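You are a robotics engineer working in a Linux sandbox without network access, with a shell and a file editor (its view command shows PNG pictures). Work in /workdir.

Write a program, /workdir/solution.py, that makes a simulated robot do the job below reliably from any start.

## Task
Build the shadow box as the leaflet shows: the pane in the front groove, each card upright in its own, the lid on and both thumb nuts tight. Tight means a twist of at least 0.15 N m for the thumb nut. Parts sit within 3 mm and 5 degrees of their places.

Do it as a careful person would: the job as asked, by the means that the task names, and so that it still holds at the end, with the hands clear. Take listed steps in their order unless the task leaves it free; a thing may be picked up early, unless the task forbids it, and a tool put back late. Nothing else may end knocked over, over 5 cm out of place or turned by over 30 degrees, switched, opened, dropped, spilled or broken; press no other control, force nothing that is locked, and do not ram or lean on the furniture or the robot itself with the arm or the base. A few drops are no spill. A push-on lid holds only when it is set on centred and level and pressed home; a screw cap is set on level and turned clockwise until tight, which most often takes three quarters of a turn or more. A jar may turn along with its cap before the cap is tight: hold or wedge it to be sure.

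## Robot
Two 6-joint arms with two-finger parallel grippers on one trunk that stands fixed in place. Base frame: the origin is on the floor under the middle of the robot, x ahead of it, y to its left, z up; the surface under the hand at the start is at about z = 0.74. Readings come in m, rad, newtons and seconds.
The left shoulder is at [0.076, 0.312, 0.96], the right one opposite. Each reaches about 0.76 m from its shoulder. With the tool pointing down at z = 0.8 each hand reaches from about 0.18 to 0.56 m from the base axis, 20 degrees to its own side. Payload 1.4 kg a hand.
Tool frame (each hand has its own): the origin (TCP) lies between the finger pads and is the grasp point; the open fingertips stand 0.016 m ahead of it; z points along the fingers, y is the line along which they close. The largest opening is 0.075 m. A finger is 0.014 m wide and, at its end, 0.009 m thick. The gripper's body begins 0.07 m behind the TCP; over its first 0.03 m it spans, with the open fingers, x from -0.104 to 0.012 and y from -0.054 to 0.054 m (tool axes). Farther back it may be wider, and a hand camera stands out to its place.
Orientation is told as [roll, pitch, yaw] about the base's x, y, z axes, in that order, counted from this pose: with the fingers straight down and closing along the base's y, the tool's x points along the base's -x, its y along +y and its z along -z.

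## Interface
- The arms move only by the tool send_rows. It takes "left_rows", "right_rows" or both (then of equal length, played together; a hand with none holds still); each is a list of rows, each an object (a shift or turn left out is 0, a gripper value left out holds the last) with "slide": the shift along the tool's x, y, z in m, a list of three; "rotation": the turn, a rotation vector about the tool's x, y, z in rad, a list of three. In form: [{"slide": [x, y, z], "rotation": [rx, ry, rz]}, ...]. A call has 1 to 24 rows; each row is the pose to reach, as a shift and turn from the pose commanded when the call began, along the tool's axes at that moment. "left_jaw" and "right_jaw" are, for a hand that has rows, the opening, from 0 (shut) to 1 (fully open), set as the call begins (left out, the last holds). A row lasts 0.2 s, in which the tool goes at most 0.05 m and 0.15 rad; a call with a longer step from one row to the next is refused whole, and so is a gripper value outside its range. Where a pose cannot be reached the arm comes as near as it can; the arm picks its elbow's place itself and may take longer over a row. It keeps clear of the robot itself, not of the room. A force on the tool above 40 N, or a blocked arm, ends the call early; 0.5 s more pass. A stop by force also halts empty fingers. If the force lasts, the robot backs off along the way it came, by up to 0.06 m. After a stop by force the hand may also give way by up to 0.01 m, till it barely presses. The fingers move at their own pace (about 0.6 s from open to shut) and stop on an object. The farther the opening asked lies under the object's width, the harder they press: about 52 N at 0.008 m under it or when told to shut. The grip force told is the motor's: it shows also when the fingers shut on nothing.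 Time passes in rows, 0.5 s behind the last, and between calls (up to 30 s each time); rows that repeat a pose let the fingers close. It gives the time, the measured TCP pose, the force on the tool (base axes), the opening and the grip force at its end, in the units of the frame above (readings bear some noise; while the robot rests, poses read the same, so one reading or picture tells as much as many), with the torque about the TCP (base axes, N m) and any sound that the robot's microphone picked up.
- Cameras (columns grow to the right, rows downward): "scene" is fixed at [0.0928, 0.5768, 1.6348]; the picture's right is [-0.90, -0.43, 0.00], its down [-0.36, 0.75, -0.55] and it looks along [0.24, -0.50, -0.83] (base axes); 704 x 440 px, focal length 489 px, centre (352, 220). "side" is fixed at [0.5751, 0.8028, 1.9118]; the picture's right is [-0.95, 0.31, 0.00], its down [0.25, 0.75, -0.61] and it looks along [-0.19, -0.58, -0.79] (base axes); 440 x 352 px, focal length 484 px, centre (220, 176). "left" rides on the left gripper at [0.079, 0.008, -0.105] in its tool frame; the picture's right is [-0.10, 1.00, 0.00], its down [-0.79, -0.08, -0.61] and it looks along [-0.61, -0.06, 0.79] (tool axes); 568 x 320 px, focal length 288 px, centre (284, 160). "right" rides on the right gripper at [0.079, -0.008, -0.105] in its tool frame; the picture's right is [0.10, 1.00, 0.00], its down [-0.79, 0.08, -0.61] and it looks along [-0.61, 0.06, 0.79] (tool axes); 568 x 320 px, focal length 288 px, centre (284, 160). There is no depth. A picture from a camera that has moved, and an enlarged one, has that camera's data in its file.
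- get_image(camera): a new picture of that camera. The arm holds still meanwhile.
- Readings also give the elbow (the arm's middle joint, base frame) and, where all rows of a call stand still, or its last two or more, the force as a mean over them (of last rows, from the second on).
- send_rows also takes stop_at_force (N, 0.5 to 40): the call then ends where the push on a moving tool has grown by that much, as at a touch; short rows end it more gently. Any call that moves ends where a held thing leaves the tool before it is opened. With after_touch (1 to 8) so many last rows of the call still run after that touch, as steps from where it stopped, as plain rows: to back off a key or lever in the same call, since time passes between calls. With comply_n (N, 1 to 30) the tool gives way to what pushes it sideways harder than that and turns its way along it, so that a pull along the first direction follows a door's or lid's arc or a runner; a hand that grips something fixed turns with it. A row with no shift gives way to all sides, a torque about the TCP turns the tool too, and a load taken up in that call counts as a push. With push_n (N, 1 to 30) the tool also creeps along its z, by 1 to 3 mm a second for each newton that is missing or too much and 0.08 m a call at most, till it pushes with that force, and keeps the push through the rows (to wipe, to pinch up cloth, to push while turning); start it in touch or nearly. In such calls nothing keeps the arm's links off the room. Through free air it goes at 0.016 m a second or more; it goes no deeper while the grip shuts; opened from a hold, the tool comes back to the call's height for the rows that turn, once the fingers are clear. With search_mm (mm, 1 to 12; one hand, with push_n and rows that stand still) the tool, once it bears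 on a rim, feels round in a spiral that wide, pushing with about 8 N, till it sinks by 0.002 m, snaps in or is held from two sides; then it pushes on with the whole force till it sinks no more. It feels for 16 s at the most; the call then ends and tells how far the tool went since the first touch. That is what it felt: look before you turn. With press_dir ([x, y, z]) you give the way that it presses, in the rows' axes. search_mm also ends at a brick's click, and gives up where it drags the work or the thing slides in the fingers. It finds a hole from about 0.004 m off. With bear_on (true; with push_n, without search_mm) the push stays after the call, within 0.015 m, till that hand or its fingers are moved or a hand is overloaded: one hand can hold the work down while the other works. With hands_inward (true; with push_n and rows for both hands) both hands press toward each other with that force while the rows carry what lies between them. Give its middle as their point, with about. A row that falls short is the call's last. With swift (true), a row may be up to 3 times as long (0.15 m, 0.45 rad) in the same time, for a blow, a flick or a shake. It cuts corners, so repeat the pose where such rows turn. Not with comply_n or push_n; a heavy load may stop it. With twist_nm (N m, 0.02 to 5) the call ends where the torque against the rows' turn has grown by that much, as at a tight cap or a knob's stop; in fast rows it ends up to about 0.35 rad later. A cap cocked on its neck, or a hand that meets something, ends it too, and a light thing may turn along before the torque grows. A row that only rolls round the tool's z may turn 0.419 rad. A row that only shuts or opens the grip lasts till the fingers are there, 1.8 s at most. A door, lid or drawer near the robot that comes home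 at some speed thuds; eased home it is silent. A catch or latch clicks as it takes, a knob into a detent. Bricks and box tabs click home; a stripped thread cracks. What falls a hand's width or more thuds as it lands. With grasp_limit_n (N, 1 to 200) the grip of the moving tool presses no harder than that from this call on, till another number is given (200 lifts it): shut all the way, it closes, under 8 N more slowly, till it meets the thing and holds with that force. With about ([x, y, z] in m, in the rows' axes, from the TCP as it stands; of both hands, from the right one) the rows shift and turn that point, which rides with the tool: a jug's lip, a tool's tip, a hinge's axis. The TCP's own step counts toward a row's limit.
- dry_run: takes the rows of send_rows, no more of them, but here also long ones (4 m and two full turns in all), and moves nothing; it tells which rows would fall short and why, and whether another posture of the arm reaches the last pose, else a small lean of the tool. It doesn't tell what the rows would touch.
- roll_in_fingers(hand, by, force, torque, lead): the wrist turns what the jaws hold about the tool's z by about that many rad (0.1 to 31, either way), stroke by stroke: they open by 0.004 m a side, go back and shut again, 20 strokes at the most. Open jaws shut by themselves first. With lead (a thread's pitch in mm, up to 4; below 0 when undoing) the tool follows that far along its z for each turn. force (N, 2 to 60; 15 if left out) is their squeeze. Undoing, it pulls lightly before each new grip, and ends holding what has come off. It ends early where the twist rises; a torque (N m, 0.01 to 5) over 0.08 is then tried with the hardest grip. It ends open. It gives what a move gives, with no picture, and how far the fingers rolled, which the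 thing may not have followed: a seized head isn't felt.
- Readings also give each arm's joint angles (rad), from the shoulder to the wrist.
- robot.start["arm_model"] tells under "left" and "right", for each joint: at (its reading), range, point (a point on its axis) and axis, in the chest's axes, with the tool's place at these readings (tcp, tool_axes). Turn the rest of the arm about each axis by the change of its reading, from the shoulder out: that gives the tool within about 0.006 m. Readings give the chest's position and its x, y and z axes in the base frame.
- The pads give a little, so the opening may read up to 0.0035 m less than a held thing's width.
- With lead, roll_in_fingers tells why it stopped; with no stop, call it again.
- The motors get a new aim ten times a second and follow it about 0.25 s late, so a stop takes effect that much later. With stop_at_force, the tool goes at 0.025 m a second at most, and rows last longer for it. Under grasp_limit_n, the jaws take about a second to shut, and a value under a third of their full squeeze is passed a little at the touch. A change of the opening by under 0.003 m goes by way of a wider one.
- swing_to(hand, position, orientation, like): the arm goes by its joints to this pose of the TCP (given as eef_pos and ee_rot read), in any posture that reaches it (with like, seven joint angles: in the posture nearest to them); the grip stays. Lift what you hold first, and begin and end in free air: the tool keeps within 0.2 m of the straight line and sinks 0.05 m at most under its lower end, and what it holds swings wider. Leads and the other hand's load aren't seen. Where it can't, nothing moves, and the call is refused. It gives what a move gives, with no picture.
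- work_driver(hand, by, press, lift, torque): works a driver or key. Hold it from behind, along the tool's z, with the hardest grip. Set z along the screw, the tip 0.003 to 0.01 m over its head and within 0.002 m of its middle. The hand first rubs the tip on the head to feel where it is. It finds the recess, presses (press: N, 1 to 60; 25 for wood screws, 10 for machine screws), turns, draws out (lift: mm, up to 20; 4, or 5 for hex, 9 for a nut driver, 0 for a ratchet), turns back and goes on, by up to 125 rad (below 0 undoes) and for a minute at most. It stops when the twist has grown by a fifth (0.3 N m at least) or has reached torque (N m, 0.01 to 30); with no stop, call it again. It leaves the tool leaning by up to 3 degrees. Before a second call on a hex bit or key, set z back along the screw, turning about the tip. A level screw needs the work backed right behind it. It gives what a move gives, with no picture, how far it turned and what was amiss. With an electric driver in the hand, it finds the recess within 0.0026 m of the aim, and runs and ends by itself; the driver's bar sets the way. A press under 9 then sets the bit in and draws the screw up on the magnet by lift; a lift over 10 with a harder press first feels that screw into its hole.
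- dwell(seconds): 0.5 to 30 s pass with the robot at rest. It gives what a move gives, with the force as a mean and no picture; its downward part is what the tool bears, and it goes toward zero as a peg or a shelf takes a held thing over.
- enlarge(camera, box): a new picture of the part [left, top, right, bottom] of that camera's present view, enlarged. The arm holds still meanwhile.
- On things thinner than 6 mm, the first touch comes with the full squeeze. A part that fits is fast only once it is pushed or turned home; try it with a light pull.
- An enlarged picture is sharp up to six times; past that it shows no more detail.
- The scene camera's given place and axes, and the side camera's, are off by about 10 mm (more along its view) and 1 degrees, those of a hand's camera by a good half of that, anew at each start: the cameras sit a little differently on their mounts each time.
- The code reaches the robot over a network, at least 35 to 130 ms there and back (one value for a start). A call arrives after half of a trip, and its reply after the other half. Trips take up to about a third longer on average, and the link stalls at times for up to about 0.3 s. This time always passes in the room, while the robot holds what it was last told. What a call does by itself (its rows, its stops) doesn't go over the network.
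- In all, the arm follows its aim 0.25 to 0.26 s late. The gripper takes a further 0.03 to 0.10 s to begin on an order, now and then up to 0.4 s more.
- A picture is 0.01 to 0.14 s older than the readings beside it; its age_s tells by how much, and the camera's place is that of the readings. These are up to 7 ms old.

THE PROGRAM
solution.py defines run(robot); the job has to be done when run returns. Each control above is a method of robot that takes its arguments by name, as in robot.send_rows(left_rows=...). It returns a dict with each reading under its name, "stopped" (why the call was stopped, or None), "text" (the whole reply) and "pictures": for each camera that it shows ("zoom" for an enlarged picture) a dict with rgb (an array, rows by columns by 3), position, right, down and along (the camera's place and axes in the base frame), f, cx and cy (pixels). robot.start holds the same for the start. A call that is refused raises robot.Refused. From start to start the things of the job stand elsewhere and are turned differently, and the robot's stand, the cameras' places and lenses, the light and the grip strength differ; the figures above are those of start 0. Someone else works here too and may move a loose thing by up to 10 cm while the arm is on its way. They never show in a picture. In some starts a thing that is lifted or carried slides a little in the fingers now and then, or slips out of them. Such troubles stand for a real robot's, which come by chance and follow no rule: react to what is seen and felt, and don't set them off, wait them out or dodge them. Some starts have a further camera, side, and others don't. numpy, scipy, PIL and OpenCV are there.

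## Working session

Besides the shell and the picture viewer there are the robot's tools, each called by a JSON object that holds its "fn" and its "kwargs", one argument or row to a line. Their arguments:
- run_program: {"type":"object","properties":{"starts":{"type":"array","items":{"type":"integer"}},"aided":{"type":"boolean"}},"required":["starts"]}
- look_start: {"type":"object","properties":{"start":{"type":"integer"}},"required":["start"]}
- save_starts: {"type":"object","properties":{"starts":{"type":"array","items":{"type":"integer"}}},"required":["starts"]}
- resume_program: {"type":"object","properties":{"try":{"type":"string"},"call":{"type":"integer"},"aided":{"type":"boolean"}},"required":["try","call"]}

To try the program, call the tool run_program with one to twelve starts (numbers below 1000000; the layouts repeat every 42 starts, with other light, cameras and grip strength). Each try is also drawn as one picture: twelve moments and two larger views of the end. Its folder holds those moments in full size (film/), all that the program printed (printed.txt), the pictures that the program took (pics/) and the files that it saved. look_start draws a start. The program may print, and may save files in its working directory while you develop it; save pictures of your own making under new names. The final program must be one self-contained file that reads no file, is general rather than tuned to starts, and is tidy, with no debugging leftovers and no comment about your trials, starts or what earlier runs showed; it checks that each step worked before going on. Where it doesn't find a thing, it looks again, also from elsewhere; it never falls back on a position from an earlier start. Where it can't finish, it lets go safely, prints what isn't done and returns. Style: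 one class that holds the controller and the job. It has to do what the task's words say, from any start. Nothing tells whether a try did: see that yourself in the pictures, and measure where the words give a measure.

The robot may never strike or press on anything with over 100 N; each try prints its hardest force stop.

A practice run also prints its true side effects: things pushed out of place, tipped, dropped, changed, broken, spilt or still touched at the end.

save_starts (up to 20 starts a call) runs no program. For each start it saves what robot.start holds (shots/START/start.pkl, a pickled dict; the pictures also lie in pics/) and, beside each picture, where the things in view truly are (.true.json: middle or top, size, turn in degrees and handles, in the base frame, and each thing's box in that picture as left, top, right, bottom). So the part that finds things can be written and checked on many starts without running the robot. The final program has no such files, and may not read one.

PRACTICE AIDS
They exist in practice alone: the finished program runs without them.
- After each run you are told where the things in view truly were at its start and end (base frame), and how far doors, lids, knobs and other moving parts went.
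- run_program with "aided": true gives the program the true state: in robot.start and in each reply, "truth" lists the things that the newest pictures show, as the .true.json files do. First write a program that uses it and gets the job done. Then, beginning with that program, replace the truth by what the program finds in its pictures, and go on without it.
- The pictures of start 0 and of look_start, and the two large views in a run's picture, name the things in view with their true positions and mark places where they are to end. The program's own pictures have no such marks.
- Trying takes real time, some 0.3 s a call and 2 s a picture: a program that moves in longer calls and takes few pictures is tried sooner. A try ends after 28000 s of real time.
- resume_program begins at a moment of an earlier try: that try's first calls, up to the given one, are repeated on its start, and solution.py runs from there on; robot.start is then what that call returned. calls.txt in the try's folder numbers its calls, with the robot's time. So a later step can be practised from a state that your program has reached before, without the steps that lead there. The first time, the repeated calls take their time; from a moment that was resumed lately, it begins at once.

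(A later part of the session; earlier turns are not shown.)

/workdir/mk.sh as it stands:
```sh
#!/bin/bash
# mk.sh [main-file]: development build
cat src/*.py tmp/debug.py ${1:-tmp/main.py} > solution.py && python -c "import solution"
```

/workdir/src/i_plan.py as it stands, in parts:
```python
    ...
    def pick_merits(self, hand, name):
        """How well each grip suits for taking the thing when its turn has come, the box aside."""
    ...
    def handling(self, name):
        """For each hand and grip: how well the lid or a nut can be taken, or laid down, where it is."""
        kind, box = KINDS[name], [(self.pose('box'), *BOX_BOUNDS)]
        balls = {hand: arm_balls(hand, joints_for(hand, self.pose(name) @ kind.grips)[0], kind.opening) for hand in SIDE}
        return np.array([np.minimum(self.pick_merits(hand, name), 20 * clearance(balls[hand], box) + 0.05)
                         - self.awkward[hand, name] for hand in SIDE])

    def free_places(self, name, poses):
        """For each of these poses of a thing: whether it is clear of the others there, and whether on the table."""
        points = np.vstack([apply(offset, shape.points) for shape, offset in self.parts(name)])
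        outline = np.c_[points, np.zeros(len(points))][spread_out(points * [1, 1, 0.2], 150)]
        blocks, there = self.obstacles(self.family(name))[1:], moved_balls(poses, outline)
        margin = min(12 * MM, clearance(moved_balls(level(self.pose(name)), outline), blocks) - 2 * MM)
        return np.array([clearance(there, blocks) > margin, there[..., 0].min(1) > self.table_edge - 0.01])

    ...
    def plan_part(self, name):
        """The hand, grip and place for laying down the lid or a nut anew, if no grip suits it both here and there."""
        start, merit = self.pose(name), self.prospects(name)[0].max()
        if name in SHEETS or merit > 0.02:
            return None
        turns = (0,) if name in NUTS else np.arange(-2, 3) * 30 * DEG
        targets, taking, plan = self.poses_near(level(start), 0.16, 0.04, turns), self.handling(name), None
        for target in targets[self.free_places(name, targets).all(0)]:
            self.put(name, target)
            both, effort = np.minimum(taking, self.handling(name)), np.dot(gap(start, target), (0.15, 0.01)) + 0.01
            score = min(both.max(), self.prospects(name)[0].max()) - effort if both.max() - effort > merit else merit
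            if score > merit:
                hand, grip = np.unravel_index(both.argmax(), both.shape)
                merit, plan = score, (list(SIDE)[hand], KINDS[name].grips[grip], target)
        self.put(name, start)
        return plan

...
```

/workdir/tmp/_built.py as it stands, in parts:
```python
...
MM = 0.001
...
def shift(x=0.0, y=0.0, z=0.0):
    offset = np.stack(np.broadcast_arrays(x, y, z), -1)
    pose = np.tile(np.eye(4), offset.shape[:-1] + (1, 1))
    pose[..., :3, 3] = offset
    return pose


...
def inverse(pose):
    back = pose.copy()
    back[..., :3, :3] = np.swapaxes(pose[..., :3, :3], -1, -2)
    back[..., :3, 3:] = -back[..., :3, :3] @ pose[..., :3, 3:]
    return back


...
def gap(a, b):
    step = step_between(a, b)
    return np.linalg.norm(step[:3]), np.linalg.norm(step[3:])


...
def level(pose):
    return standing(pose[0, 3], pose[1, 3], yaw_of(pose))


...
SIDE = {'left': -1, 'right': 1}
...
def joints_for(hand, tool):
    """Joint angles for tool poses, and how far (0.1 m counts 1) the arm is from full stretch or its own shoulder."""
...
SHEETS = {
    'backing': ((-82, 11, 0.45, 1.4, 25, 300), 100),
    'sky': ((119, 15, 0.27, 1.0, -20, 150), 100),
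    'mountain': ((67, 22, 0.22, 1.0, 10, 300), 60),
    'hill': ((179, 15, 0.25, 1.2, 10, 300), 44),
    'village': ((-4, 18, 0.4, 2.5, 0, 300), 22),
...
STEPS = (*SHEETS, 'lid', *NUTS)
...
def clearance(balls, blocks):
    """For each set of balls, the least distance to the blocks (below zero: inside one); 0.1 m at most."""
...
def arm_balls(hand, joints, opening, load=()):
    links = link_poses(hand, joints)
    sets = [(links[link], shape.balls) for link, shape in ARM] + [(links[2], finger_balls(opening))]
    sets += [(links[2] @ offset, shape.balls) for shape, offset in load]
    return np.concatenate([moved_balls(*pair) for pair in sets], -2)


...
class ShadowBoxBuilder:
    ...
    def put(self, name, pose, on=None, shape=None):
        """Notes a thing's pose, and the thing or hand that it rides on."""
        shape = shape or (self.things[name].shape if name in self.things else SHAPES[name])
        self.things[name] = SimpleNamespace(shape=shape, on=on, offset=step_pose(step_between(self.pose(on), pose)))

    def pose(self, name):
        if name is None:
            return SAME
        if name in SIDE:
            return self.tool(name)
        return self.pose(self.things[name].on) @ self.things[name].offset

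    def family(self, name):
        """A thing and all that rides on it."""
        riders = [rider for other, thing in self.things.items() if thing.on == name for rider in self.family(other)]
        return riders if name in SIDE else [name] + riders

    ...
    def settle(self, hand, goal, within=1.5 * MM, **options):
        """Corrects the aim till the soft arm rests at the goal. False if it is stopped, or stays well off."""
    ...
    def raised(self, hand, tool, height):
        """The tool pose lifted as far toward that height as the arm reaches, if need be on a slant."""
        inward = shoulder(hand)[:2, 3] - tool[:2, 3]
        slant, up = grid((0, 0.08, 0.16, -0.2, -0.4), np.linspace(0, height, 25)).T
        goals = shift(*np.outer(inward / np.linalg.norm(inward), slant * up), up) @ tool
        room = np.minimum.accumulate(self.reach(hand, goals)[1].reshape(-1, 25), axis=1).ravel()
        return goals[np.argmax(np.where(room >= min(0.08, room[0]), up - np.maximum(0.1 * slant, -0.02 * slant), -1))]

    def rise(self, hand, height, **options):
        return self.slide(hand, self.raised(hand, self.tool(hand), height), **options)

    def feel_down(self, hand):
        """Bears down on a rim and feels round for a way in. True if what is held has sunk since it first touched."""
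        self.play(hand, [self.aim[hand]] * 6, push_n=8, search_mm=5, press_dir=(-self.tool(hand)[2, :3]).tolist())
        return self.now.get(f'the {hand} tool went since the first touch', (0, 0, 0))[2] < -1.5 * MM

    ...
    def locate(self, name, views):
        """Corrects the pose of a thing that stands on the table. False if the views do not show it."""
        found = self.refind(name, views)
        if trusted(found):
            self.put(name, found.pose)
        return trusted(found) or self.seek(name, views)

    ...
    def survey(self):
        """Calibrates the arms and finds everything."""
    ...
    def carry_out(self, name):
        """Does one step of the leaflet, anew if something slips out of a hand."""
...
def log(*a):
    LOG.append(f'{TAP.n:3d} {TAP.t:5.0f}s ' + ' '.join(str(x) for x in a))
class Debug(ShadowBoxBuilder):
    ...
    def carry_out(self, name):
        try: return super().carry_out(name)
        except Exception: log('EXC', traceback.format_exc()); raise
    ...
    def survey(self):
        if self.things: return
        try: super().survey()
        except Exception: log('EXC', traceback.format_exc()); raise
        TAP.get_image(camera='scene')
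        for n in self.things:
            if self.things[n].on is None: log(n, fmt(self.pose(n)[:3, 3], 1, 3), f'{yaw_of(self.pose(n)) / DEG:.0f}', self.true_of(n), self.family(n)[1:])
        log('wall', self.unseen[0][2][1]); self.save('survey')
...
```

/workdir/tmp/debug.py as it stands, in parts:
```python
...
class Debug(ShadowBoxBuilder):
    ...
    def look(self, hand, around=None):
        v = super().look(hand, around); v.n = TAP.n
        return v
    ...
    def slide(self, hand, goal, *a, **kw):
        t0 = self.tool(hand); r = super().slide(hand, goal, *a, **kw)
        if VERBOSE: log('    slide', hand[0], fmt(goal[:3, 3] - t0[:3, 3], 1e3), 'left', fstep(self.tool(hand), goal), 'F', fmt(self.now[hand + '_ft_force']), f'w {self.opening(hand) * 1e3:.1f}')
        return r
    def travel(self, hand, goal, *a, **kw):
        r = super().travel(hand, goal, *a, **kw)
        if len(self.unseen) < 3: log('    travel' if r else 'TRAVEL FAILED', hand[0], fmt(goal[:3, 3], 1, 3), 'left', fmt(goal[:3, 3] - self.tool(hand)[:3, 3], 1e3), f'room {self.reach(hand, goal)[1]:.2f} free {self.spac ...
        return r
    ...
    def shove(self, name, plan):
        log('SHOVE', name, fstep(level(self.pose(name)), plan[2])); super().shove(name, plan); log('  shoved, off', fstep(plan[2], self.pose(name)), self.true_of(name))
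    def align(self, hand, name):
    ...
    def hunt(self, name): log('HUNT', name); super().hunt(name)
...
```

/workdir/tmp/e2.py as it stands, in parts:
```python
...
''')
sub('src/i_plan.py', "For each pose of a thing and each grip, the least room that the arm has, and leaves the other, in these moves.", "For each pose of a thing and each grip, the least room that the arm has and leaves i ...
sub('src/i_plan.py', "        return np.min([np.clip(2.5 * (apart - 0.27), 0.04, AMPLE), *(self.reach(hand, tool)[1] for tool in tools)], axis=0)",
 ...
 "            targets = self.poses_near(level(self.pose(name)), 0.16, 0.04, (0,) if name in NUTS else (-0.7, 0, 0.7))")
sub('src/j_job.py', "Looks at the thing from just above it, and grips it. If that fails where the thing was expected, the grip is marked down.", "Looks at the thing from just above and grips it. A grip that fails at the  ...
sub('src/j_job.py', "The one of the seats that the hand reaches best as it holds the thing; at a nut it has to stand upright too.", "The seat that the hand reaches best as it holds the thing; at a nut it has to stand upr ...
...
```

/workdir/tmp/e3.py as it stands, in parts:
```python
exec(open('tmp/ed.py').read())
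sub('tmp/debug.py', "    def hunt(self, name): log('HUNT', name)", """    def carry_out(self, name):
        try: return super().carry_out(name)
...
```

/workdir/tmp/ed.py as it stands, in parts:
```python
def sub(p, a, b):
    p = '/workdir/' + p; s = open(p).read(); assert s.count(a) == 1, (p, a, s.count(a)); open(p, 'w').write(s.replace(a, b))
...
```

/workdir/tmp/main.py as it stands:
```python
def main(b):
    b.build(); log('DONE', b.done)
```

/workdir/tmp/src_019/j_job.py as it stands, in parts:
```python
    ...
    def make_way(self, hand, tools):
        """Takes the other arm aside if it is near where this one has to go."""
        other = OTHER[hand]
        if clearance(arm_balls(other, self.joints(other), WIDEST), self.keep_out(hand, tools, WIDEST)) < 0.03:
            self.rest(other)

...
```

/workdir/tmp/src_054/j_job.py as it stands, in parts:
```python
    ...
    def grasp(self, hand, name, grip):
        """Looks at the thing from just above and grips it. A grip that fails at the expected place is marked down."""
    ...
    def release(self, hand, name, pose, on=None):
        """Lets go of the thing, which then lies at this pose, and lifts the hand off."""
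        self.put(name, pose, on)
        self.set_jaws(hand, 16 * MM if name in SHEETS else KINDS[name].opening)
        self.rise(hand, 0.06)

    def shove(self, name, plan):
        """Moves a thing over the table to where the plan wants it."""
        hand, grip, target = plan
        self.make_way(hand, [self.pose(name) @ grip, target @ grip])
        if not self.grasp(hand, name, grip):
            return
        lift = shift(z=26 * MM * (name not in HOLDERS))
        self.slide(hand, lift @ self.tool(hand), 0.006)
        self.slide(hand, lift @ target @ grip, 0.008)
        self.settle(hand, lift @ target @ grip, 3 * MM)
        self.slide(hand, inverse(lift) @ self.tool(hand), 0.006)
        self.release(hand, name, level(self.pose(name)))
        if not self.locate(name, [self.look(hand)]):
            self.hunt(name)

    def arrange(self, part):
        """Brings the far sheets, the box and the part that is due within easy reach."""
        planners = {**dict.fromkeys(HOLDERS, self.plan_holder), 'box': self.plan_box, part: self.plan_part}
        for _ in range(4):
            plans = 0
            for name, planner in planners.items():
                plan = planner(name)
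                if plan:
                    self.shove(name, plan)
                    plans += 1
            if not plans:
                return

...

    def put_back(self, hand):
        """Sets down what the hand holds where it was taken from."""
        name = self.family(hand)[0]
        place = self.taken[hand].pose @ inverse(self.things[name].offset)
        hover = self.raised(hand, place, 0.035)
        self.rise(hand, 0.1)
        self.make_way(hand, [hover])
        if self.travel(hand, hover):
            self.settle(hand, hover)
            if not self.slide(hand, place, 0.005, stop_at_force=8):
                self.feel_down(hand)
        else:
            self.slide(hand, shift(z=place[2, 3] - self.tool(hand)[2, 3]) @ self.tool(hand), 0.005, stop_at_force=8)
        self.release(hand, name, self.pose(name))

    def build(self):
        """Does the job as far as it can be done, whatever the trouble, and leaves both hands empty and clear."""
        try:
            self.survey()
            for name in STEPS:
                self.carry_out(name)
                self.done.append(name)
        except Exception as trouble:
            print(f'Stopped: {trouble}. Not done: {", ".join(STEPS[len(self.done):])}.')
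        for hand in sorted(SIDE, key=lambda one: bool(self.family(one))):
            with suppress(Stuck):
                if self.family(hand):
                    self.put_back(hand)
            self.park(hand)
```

```bash
cd /workdir && cat > tmp/e9.py <<'E'
exec(open('tmp/ed.py').read())
J = 'src/j_job.py'
s = open(J).read()
a, b = s.index('    def put_back('), s.index('    def build(')
s = s[:a] + s[b:]
a, b = s.index('    def shove('), s.index('    def arrange(')
s = s[:a] + '''    def lay_down(self, hand, pose):
        """Carries what the hand holds over all else, and sets it down at this pose."""
        name = self.family(hand)[0]
        place = pose @ inverse(self.things[name].offset)
        hover = self.raised(hand, place, 0.035)
        self.rise(hand, 0.1)
        self.make_way(hand, [hover])
        if self.travel(hand, hover):
            self.settle(hand, hover)
            if not self.slide(hand, place, 0.005, stop_at_force=8) and name in SHEETS:
                self.feel_down(hand)
        else:
            self.slide(hand, shift(z=place[2, 3] - self.tool(hand)[2, 3]) @ self.tool(hand), 0.005, stop_at_force=8)
        self.release(hand, name, level(self.pose(name)))

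    def shove(self, hand, name, target):
        """Slides the gripped holder over the table, or takes the gripped box just above it, and lets go."""
        lift, tool = shift(z=26 * MM * (name == 'box')), target @ inverse(self.things[name].offset)
        self.slide(hand, lift @ self.tool(hand), 0.006)
        self.slide(hand, lift @ tool, 0.008)
        self.settle(hand, lift @ tool, 3 * MM)
        self.slide(hand, inverse(lift) @ self.tool(hand), 0.006)
        self.release(hand, name, level(self.pose(name)))

    def move(self, name, hand, grip, target):
        """Moves a thing to another place on the table, and looks where it has got to."""
        self.make_way(hand, [self.pose(name) @ grip, target @ grip])
        if not self.grasp(hand, name, grip):
            return
        if name in STEPS:
            self.lay_down(hand, target)
        else:
            self.shove(hand, name, target @ grip)
        if not self.locate(name, [self.look(hand)]):
            self.hunt(name)

''' + s[b:]
s = s.replace('''    def shove(self, hand, name, target):
        """Slides the gripped holder over the table, or takes the gripped box just above it, and lets go."""
        lift, tool = shift(z=26 * MM * (name == 'box')), target @ inverse(self.things[name].offset)
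''', '''    def shove(self, hand, name, tool):
        """Takes the hand to this pose, with a holder sliding on the table or the box just above it, and lets go."""
        lift = shift(z=26 * MM * (name == 'box'))
''')
s = s.replace('self.shove(name, plan)', 'self.move(name, *plan)').replace('self.put_back(hand)', 'self.lay_down(hand, self.taken[hand].pose)')
open(J, 'w').write(s)
sub('tmp/debug.py', "def shove(self, name, plan):", "def move(self, name, *plan):")
sub('tmp/debug.py', "super().shove(name, plan)", "super().move(name, *plan)")
sub('src/i_plan.py', '''        balls = {hand: arm_balls(hand, joints_for(hand, self.pose(name) @ kind.grips)[0], kind.opening) for hand in SIDE}
        return np.array([np.minimum(self.pick_merits(hand, name), 20 * clearance(balls[hand], box) + 0.05)
                         - self.awkward[hand, name] for hand in SIDE])
''', '''        tools = self.pose(name) @ kind.grips
        apart = [clearance(arm_balls(hand, joints_for(hand, tools)[0], kind.opening), box) for hand in SIDE]
        merits = np.minimum([self.pick_merits(hand, name) for hand in SIDE], 20 * np.array(apart) + 0.05)
        return merits - [self.awkward[hand, name] for hand in SIDE]
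''')
E
python tmp/e9.py; awk 'length>120' src/*.py; cat tmp/m_nut.py; export OMP_NUM_THREADS=1; (timeout 300 python tmp/q8.py 'first nut' 0 8 > tmp/q8a.txt 2>&1 &  timeout 300 python tmp/q8.py 'second nut' 1 8 > tmp/q8b.txt 2>&1; wait); cat tmp/q8a.txt tmp/q8b.txt; python tmp/moved.py
```

```text
_lower = ShadowBoxBuilder.lower_nut
def lower_nut(self, hand, name, seat):
    if name == 'second nut':
        _align = ShadowBoxBuilder.align
        def align(self, hand, name):
            r = _align(self, hand, name)
            if r: self.put('box', shift(1.2 * MM, -1.6 * MM) @ self.pose('box'))
            return r
        ShadowBoxBuilder.align = align; Debug.feel_down = lambda self, hand: False
        try: return _lower(self, hand, name, seat)
        finally: ShadowBoxBuilder.align = _align
    if not _lower(self, hand, name, seat): return False
    stud = self.pose('box') @ seat
    self.slide(hand, stud @ shift(z=-1 * MM) @ turn(z=-0.25) @ inverse(stud) @ self.tool(hand)); self.align(hand, name)
    r = self.held_by_thread(hand, name, seat); log('PULL', r); return r
Debug.lower_nut = lower_nut
def main(b):
    b.survey(); b.arrange('backing'); b.done = list(SHEETS)
    for name in STEPS[8:]: b.carry_out(name); b.done.append(name)
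    log('DONE')
first nut 96 before <.02/<0/<-.05 [np.int64(8), np.int64(6), np.int64(6)] after [np.int64(2), np.int64(0), np.int64(0)] steps 7.0 max time 3.0
second nut 72 before <.02/<0/<-.05 [np.int64(6), np.int64(6), np.int64(3)] after [np.int64(0), np.int64(0), np.int64(0)] steps 6.0 max time 2.1
023_start49 frame lid [0.335, 0.236] -90.0 {'box 0': 124, 'card0': 393, 'card1': 24}
023_start49 frame lid no move
023_start54 thumb nut no move
024_start98 thumb nut no move
024_start98 thumb nut no move
025_start139 frame lid [0.264, 0.154] -91.0 {'box 0': 44, 'card0': 354, 'card1': 24}
026_start138 frame lid [0.255, 0.288] -90.0 {'box 0': 143, 'card0': 413, 'card1': 54}
026_start173 frame lid [0.324, 0.133] 86.0 {'box 0': 54, 'card0': 363, 'card1': 72}
026_start173 frame lid no move
026_start173 frame lid no move
026_start175 thumb nut [0.287, -0.322] 62.0 {'box 0': 142, 'card0': 84, 'card1': 476}
026_start177 thumb nut no move
026_start177 thumb nut no move
026_start177 thumb nut no move
027_start211 frame lid [0.303, 0.189] -101.0 {'box 0': 11, 'card0': 318, 'card1': 6}
027_start211 frame lid no move
028_start213 thumb nut no move
028_start213 thumb nut no move
028_start222 thumb nut no move
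028_start224 frame lid no move
028_start224 thumb nut no move
028_start229 thumb nut no move
030_start21 box frame no move
030_start21 box frame no move
030_start21 box frame no move
030_start21 box frame no move
030_start22 thumb nut no move
030_start27 thumb nut no move
030_start27 thumb nut no move
030_start30 thumb nut no move
034_start258 thumb nut [0.382, -0.171] 77.0 {'box 0': 35, 'card0': 19, 'card1': 267}
034_start258 thumb nut no move
034_start70 thumb nut [0.38, -0.121] 94.0 {'box 0': 23, 'card0': 173, 'card1': 244}
038_start258 frame lid [0.324, 0.252] -93.0 {'box 0': 114, 'card0': 365, 'card1': 66}
038_start258 frame lid [0.324, 0.252] -93.0 {'box 0': 114, 'card0': 365, 'card1': 66}
038_start64 thumb nut no move
038_start64 thumb nut no move
038_start64 thumb nut no move
038_start64 thumb nut no move
038_start64 thumb nut no move
038_start64 thumb nut no move
```

```bash
cd /workdir && cat > tmp/q9.py <<'E'
import glob, re, ast
n = 0
for f in sorted(glob.glob('runs/0[1-5]*_start*/log.txt')):
    L = open(f).read().split('\n'); whole = any('before pane' in l or 'before sky' in l for l in L); n += whole
    for i, l in enumerate(L):
        if 'SLIPPED' in l:
            name = l.split('SLIPPED')[1].strip()
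            t = next((x for x in L[i + 1:i + 4] if "'centre'" in x or x.endswith('[]')), '')
            try: t = [(x['centre'], x['tilt']) for x in ast.literal_eval(t[t.index('['):])]
            except Exception: pass
            prev = next((x for x in L[i - 1::-1] if 'slide' in x or 'travel' in x or 'grasped' in x), '')
            print(f[5:-8], name, t, '|', ' '.join(prev.split()[2:8])[:40], '|', 'DONE' if any("'second nut']" in x and 'DONE' in x for x in L) else 'fail')
print(n)
E
python tmp/q9.py
```

```text
024_start99 ['village'] [([0.467, 0.175, 0.809], 32)] | grasped True w 1.6 | fail
026_start130 ['first nut'] [([0.283, -0.085, 0.747], 0), ([0.316, -0.143, 0.747], 0)] | slide r [0.0 0.0 130.0] left | DONE
026_start138 ['hill'] [([0.413, -0.265, 0.796], 0)] | grasped True w 1.5 | DONE
026_start171 ['pane'] [([0.373, -0.33, 0.795], 57)] | grasped True w 1.7 | fail
026_start177 ['first nut'] [([0.346, -0.271, 0.752], 90), ([0.289, -0.243, 0.747], 0)] | grasped True w 23.1 | fail
027_start213 ['second nut'] [([0.287, -0.081, 0.874], 0), ([0.351, -0.297, 0.747], 0)] | grasped True w 23.8 | DONE
028_start222 ['second nut'] [([0.186, -0.186, 0.747], 0), ([0.255, -0.252, 0.747], 0)] | grasped True w 24.8 | fail
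030_start27 ['lid'] [] | grasped True w 14.9 | DONE
030_start27 ['second nut'] [] | grasped True w 23.0 | DONE
030_start29 ['backing'] [] | slide l [-0.8 -1.0 -35.0] left | fail
034_start258 ['snow'] [([0.52, 0.164, 0.796], 0)] | grasped True w 1.6 | fail
034_start63 ['sky'] [([0.509, -0.26, 0.796], 0)] | grasped True w 1.5 | DONE
038_start258 ['hill'] [([0.497, -0.237, 0.796], 0)] | grasped True w 1.6 | DONE
038_start64 ['fir'] [([0.404, -0.326, 0.796], 0)] | grasped True w 1.6 | fail
038_start64 ['first nut'] [([0.358, -0.209, 0.747], 0), ([0.184, -0.269, 0.747], 0)] | travel l [0.316 0.228 1.075] left | fail
040_start308 ['lid'] [([0.243, 0.157, 0.753], 0)] | grasped True w 14.9 | DONE
040_start322 ['second nut'] [([0.454, 0.085, 0.874], 0), ([0.371, -0.289, 0.747], 0)] | travel l [0.297 0.242 1.286] left | DONE
041_start341 ['pane'] [([0.436, -0.38, 0.745], 94)] | grasped True w 1.5 | fail
041_start353 ['lid'] [([0.264, 0.193, 0.753], 0)] | grasped True w 15.1 | DONE
041_start353 ['second nut'] [([0.402, -0.124, 0.874], 0), ([0.28, -0.265, 0.747], 0)] | travel l [0.327 0.238 1.020] left | DONE
041_start353 ['second nut'] [([0.402, -0.124, 0.874], 0), ([0.273, -0.245, 0.747], 0)] | slide r [0.0 0.0 130.0] left | DONE
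041_start357 ['village'] [([0.36, 0.126, 0.796], 0)] | grasped True w 1.8 | DONE
041_start357 ['second nut'] [([0.227, -0.138, 0.747], 0), ([0.442, -0.114, 0.874], 0)] | grasped True w 24.1 | DONE
049_start425 ['second nut'] [([0.331, -0.174, 0.874], 0), ([0.306, -0.392, 0.747], 0)] | grasped True w 24.1 | DONE
049_start442 ['lid'] [([0.252, 0.124, 0.753], 0)] | grasped True w 15.0 | DONE
054_start479 ['second nut'] [([0.399, -0.125, 0.874], 0), ([0.26, -0.311, 0.747], 180)] | grasped True w 24.2 | fail
142
```

```bash
cd /workdir && cat > tmp/m_aside.py <<'E'
_pros = ShadowBoxBuilder.prospects
FIRST = {}
def prospects(self, name):
    table, seats = _pros(self, name)
    if name in FIRST and gap(FIRST[name], self.pose(name))[0] < 0.06: table = np.minimum(table, -0.2)
    return table, seats
Debug.prospects = prospects
def main(b):
    b.survey(); b.arrange('backing'); b.done = list(SHEETS)
    for name in STEPS[8:]: FIRST[name] = b.pose(name)
    b.carry_out('lid'); b.done.append('lid')
    b.arrange('first nut'); b.done.append('first nut'); b.put('first nut', b.pose('first nut'))
    log('DONE')
E
./mk.sh tmp/m_aside.py
```

```text
(no output)
```

{"fn": "run_program", "kwargs": {
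  "starts": [515,510],
  "aided": true
}}

```text
start 515: the program ran to its end; ended at 244 s after 138 calls; force stops 0; side effects: none; picture: runs/055_start515/film.png
truly, at the start (base frame, m): box frame middle [0.472, 0.048, 0.808], turned 174.0 degrees; front pane middle [0.395, -0.215, 0.796], turned -64.0 degrees; snow card middle [0.482, 0.246, 0.796], turned -94.0 degrees; fir card middle [0.439, -0.195, 0.796], turned -64.0 degrees; village card middle [0.434, 0.249, 0.796], turned -94.0 degrees; hill card middle [0.482, -0.174, 0.796], turned -64.0 degrees; mountain card middle [0.53, 0.243, 0.796], turned -94.0 degrees; sky card middle [0.525, -0.153, 0.796], turned -64.0 degrees; backing card middle [0.578, 0.239, 0.796], turned -94.0 degrees; frame lid middle [0.285, 0.159, 0.753], turned -83.0 degrees; thumb nut middle [0.311, -0.069, 0.747], turned -23.0 degrees; thumb nut middle [0.246, -0.256, 0.747], turned 83.0 degrees; ribbon reel middle [0.335, 0.555, 0.749], turned -80.0 degrees; card holder middle [0.46, -0.184, 0.754], turned -64.0 degrees; red mailer right inner wall middle [0.343, 0.685, 0.741], turned to -0.0 degrees (shut 90.0, open 0.0); red mailer right wall top middle [0.343, 0.715, 0.741], turned to -0.0 degrees (shut 90.0, open 0.0)
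truly, at the end (base frame, m): box frame middle [0.419, 0.013, 0.808], turned -91.0 degrees; front pane middle [0.395, -0.215, 0.796], turned -64.0 degrees; snow card middle [0.451, 0.239, 0.796], turned -78.0 degrees; fir card middle [0.439, -0.195, 0.796], turned -64.0 degrees; village card middle [0.404, 0.232, 0.796], turned -78.0 degrees; hill card middle [0.482, -0.174, 0.796], turned -64.0 degrees; mountain card middle [0.498, 0.25, 0.796], turned -78.0 degrees; sky card middle [0.525, -0.153, 0.796], turned -64.0 degrees; backing card middle [0.545, 0.258, 0.796], turned -78.0 degrees; frame lid middle [0.42, 0.014, 0.872], turned -90.0 degrees; thumb nut middle [0.272, -0.149, 0.747], turned -24.0 degrees; thumb nut middle [0.246, -0.256, 0.747], turned 83.0 degrees; card holder middle [0.46, -0.184, 0.754], turned -64.0 degrees; card holder middle [0.475, 0.243, 0.754], turned -78.0 degrees
truly, parts that move: red mailer right inner wall turns from 90 (shut) to 0 (open) degrees: -0 at the start, -0 to -0 on the way, -0 at the end; red mailer right wall top turns from 90 (shut) to 0 (open) degrees: -0 at the start, -0 to -0 on the way, -0 at the end; red mailer right outer wall turns from 90 (shut) to 0 (open) degrees: -0 at the start, -0 to -0 on the way, -0 at the end

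start 510: the program ran to its end; ended at 225 s after 117 calls; force stops 0; side effects: none; picture: runs/055_start510/film.png
truly, at the start (base frame, m): box frame middle [0.373, -0.029, 0.808], turned -172.0 degrees; front pane middle [0.402, -0.25, 0.796], turned -82.0 degrees; snow card middle [0.521, 0.164, 0.796], turned -55.0 degrees; fir card middle [0.449, -0.243, 0.796], turned -82.0 degrees; village card middle [0.482, 0.136, 0.796], turned -55.0 degrees; hill card middle [0.497, -0.236, 0.796], turned -82.0 degrees; mountain card middle [0.561, 0.191, 0.796], turned -55.0 degrees; sky card middle [0.544, -0.23, 0.796], turned -82.0 degrees; backing card middle [0.6, 0.219, 0.796], turned -55.0 degrees; frame lid middle [0.318, 0.153, 0.753], turned -93.0 degrees; thumb nut middle [0.284, -0.17, 0.747], turned 110.0 degrees; thumb nut middle [0.338, -0.199, 0.747], turned 77.0 degrees; card holder middle [0.541, 0.178, 0.754], turned -55.0 degrees; card holder middle [0.473, -0.24, 0.754], turned -82.0 degrees; ribbon reel middle [0.335, 0.505, 0.749], turned -80.0 degrees
truly, at the end (base frame, m): box frame middle [0.394, -0.046, 0.808], turned 151.0 degrees; front pane middle [0.402, -0.25, 0.796], turned -82.0 degrees; snow card middle [0.522, 0.16, 0.796], turned -53.0 degrees; fir card middle [0.449, -0.243, 0.796], turned -82.0 degrees; village card middle [0.488, 0.126, 0.796], turned -53.0 degrees; hill card middle [0.497, -0.236, 0.796], turned -82.0 degrees; mountain card middle [0.56, 0.189, 0.796], turned -53.0 degrees; sky card middle [0.544, -0.23, 0.796], turned -82.0 degrees; backing card middle [0.598, 0.218, 0.796], turned -53.0 degrees; frame lid middle [0.395, -0.047, 0.872], turned 151.0 degrees; thumb nut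 middle [0.285, -0.25, 0.747], turned 110.0 degrees; thumb nut middle [0.338, -0.199, 0.747], turned 77.0 degrees; card holder middle [0.473, -0.24, 0.754], turned -82.0 degrees; shadow box leaflet middle [0.695, -0.157, 0.873], turned -89.0 degrees
```

```bash
cd /workdir && for s in 515 510; do sed -n '/before lid/,$p' runs/055_start$s/log.txt | grep -E -A14 "SHOVE" | grep -v "find " | cut -c1-170; grep -E "shoved" runs/055_start$s/log.txt | tail -n 2; done
```

```text
 79   146s SHOVE lid [153.1 -61.4 0.0][0.0 0.0 -30.0]
 80   155s     travel r [0.306 -0.236 1.303] left [1.5 -1.5 -0.9] room 0.14 free 75 w 75.0
 80   155s GRASP lid left [0 0 26] tilt -0
 81   160s     travel l [0.283 0.161 0.824] left [5.8 -2.2 -0.8] room 0.82 free 20 w 44.1
 83   162s     slide l [10.1 -3.7 -33.5] left [-3.8 -1.8 0.7][0.0 -0.9 0.1] F [-0.7 -0.1 0.4] w 44.1
 84   162s     slide l [4.0 -1.2 -0.7] left [-1.8 -1.1 -0.1][-0.1 -0.7 0.2] F [1.0 0.1 0.0] w 44.1
 85   164s     slide l [1.9 -0.8 -23.9] left [-0.4 -0.8 1.3][0.1 -0.3 0.2] F [0.5 0.8 2.2] w 44.1
 86   166s   grasped True w 14.9
 87   168s     slide l [0.0 0.0 100.0] left [2.3 1.5 -1.4][-0.2 0.2 -0.1] F [-0.9 0.4 -2.9] w 14.9
 88   171s     travel l [0.322 0.321 0.802] left [0.6 -1.9 -3.3] room 0.90 free -1 w 14.9
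 89   172s     slide l [0.6 -1.9 -3.3] left [-2.5 -3.7 2.3][1.1 -0.9 0.9] F [-5.2 3.2 15.0] w 14.9
 90   172s     slide l [1.0 -4.3 -2.4] left [-2.4 -3.9 1.9][1.3 -0.4 0.7] F [-3.2 3.3 16.1] w 14.9
 91   173s     slide l [0.8 -4.5 -2.0] left [-2.0 -3.5 1.3][1.3 -0.4 0.6] F [-5.2 4.1 16.3] w 14.9
 92   174s     slide l [0.6 -3.9 -1.4] left [-1.3 -3.2 1.2][1.3 -0.4 0.5] F [-4.3 4.9 18.7] w 14.9
--
122   212s SHOVE first nut [-39.1 -80.4 0.0][0.0 0.0 0.0]
123   219s     travel l [0.382 0.222 1.240] left [-0.3 -0.0 0.7] room 0.54 free 100 w 75.0
123   219s GRASP first nut right [-1 2 19] tilt 10
124   226s     travel r [0.314 -0.064 0.815] left [4.4 -3.4 -4.1] room 0.67 free 17 w 43.9
126   229s     slide r [4.2 -1.8 -35.5] left [2.4 -0.4 2.9][-0.6 -0.2 -0.5] F [-2.2 -2.5 0.0] w 43.9
127   230s     slide r [1.8 -2.3 -26.4] left [2.2 0.3 2.6][-0.7 -0.1 -0.3] F [-0.1 0.1 0.6] w 43.9
128   231s     slide r [1.1 -2.4 -2.2] left [2.1 0.4 1.2][-0.6 -0.1 -0.2] F [-0.3 0.2 1.7] w 43.9
129   232s     slide r [0.8 -2.1 -0.8] left [-0.1 0.7 0.7][-0.2 -0.2 0.1] F [0.2 0.8 0.1] w 43.9
130   233s   grasped True w 24.4
131   235s     slide r [0.0 0.0 100.0] left [-0.2 -1.5 -3.4][0.3 -0.1 0.3] F [0.8 0.0 -2.0] w 24.4
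132   237s     travel r [0.274 -0.144 0.795] left [-0.2 1.7 -2.0] room 0.80 free 12 w 24.4
133   237s     slide r [-0.2 1.7 -2.0] left [-1.0 0.1 1.2][-0.2 -0.0 0.0] F [-0.5 -0.2 1.1] w 24.4
134   238s     slide r [-0.4 0.6 -1.4] left [-0.3 -0.1 0.4][-0.1 -0.1 0.1] F [-0.8 -1.0 0.8] w 24.4
135   240s     slide r [-0.0 0.2 -35.5] left [1.3 1.5 0.4][-0.1 0.0 0.2] F [-0.5 -0.1 0.8] w 24.4
 97   180s   shoved, off [10.5 9.7 0.8][0.3 0.4 0.4] err [-1.5 2.3 0.8] 0.2 tilt 0
138   243s   shoved, off [1.4 0.4 0.9][-0.0 0.1 1.9] err [4.3 3.1 0.9] 25.3 tilt 0
 60   128s SHOVE lid [81.6 -36.7 0.0][0.0 0.0 0.0]
 61   135s     travel r [0.313 -0.244 1.176] left [-3.0 9.7 -1.9] room 0.14 free 100 w 74.7
 61   135s GRASP lid left [0 0 26] tilt -0
 62   138s     travel l [0.317 0.148 0.826] left [1.4 -1.7 -0.7] room 0.74 free 42 w 44.0
 64   140s     slide l [2.7 -2.2 -36.1] left [1.4 -0.4 1.3][0.4 -0.2 0.5] F [0.2 0.5 0.5] w 44.0
 65   142s     slide l [-1.4 -0.3 -25.3] left [-0.3 -2.0 0.8][0.2 0.2 0.3] F [-0.8 0.9 2.1] w 44.0
 66   143s     slide l [0.2 -2.0 -0.8] left [0.4 -2.1 0.3][-0.0 0.0 0.0] F [-2.4 1.0 0.7] w 44.0
 67   144s     slide l [-0.5 -2.1 -0.3] left [0.6 -1.7 -0.0][-0.0 0.0 -0.0] F [-1.5 1.5 0.9] w 44.0
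 68   145s   grasped True w 15.1
 69   147s     slide l [0.0 0.0 100.0] left [1.9 0.7 -1.9][-0.1 0.3 -0.1] F [2.8 -1.3 -1.5] w 15.1
 70   149s     travel l [0.357 0.228 0.801] left [1.6 -0.3 -1.0] room 0.81 free 5 w 15.1
 71   150s     slide l [1.6 -0.3 -1.0] left [0.3 0.7 0.9][-0.2 0.0 -0.0] F [1.4 0.0 -0.6] w 15.1
 72   152s     slide l [-0.3 0.7 -35.9] left [3.8 2.0 1.5][-0.3 0.4 -0.1] F [-1.8 1.9 5.6] w 15.1
 74   155s     slide l [0.0 0.0 60.0] left [-0.8 0.8 -1.9][0.1 -0.4 -0.2] F [0.2 -0.3 -1.4] w 44.2
--
104   194s SHOVE first nut [-2.6 -80.0 0.0][0.0 0.0 -0.0]
105   204s     travel l [0.304 0.232 1.298] left [-1.0 4.4 -3.0] room 0.14 free 100 w 75.0
105   204s GRASP first nut right [0 -0 20] tilt -0
106   210s     travel r [0.284 -0.175 0.816] left [-0.3 0.2 -0.9] room 0.67 free 21 w 43.9
108   213s     slide r [0.5 2.3 -33.9] left [-0.3 0.9 1.6][-0.0 -0.2 0.3] F [0.6 0.1 0.3] w 43.9
109   214s     slide r [-0.9 -0.2 -25.6] left [-0.4 0.5 0.1][-0.0 -0.2 0.2] F [1.2 0.9 0.5] w 43.9
110   216s   grasped True w 23.9
111   218s     slide r [0.0 0.0 100.0] left [-0.2 -3.1 -2.2][0.1 -0.0 0.2] F [0.4 -0.6 -1.1] w 23.9
112   219s     travel r [0.285 -0.256 0.794] left [0.9 1.9 0.8] room 0.38 free 28 w 23.9
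113   220s     slide r [0.9 1.9 0.8] left [0.2 -0.5 -0.7][-0.1 -0.2 -0.1] F [-1.2 -1.5 -0.5] w 23.9
114   222s     slide r [0.5 0.1 -34.3] left [0.5 0.4 0.6][-0.0 -0.2 -0.1] F [-0.5 -0.5 1.8] w 23.9
116   225s     slide r [0.0 0.0 60.0] left [-0.5 0.6 -1.0][0.1 0.0 0.1] F [-0.3 0.0 -2.1] w 44.1
117   225s   shoved, off [1.2 1.2 -0.3][0.0 -0.0 -0.4] err [0.6 -4.2 -0.3] 71.4 tilt 0
 75   155s   shoved, off [-2.5 -3.9 -0.1][0.3 0.5 0.1] err [-0.2 -5.4 -0.1] -0.3 tilt 0
117   225s   shoved, off [1.2 1.2 -0.3][0.0 -0.0 -0.4] err [0.6 -4.2 -0.3] 71.4 tilt 0
```

```bash
cd /workdir && cat > tmp/e9.py <<'E'
exec(open('tmp/ed.py').read())
sub('src/i_plan.py', "for target in targets[self.free_places(name, targets).all(0)]:", "for target in targets[self.free_places(name, targets).all(0) & (targets[:, 1, 3] < 0.3)]:")
E
python tmp/e9.py; awk 'length>120' src/*.py; export OMP_NUM_THREADS=1; (timeout 250 python tmp/q8.py lid 0 10 > tmp/q8a.txt 2>&1 &  timeout 250 python tmp/q8.py lid 1 10 > tmp/q8b.txt 2>&1; wait); cat tmp/q8a.txt tmp/q8b.txt; cp -r src tmp/src_056; ./final.sh; cat final.sh; tail -n 8 solution.py; wc -l solution.py
```

```text
lid 120 before <.02/<0/<-.05 [np.int64(9), np.int64(8), np.int64(7)] after [np.int64(0), np.int64(0), np.int64(0)] steps 9.0 max time 2.1
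lid 100 before <.02/<0/<-.05 [np.int64(5), np.int64(5), np.int64(5)] after [np.int64(0), np.int64(0), np.int64(0)] steps 5.0 max time 1.3
#!/bin/bash
cat src/*.py tmp/z_run.py > solution.py && python -c "import solution"
            with suppress(Stuck):
                if self.family(hand):
                    self.lay_down(hand, self.taken[hand].pose)
            self.park(hand)


def run(robot):
    ShadowBoxBuilder(robot).build()
1910 solution.py
```

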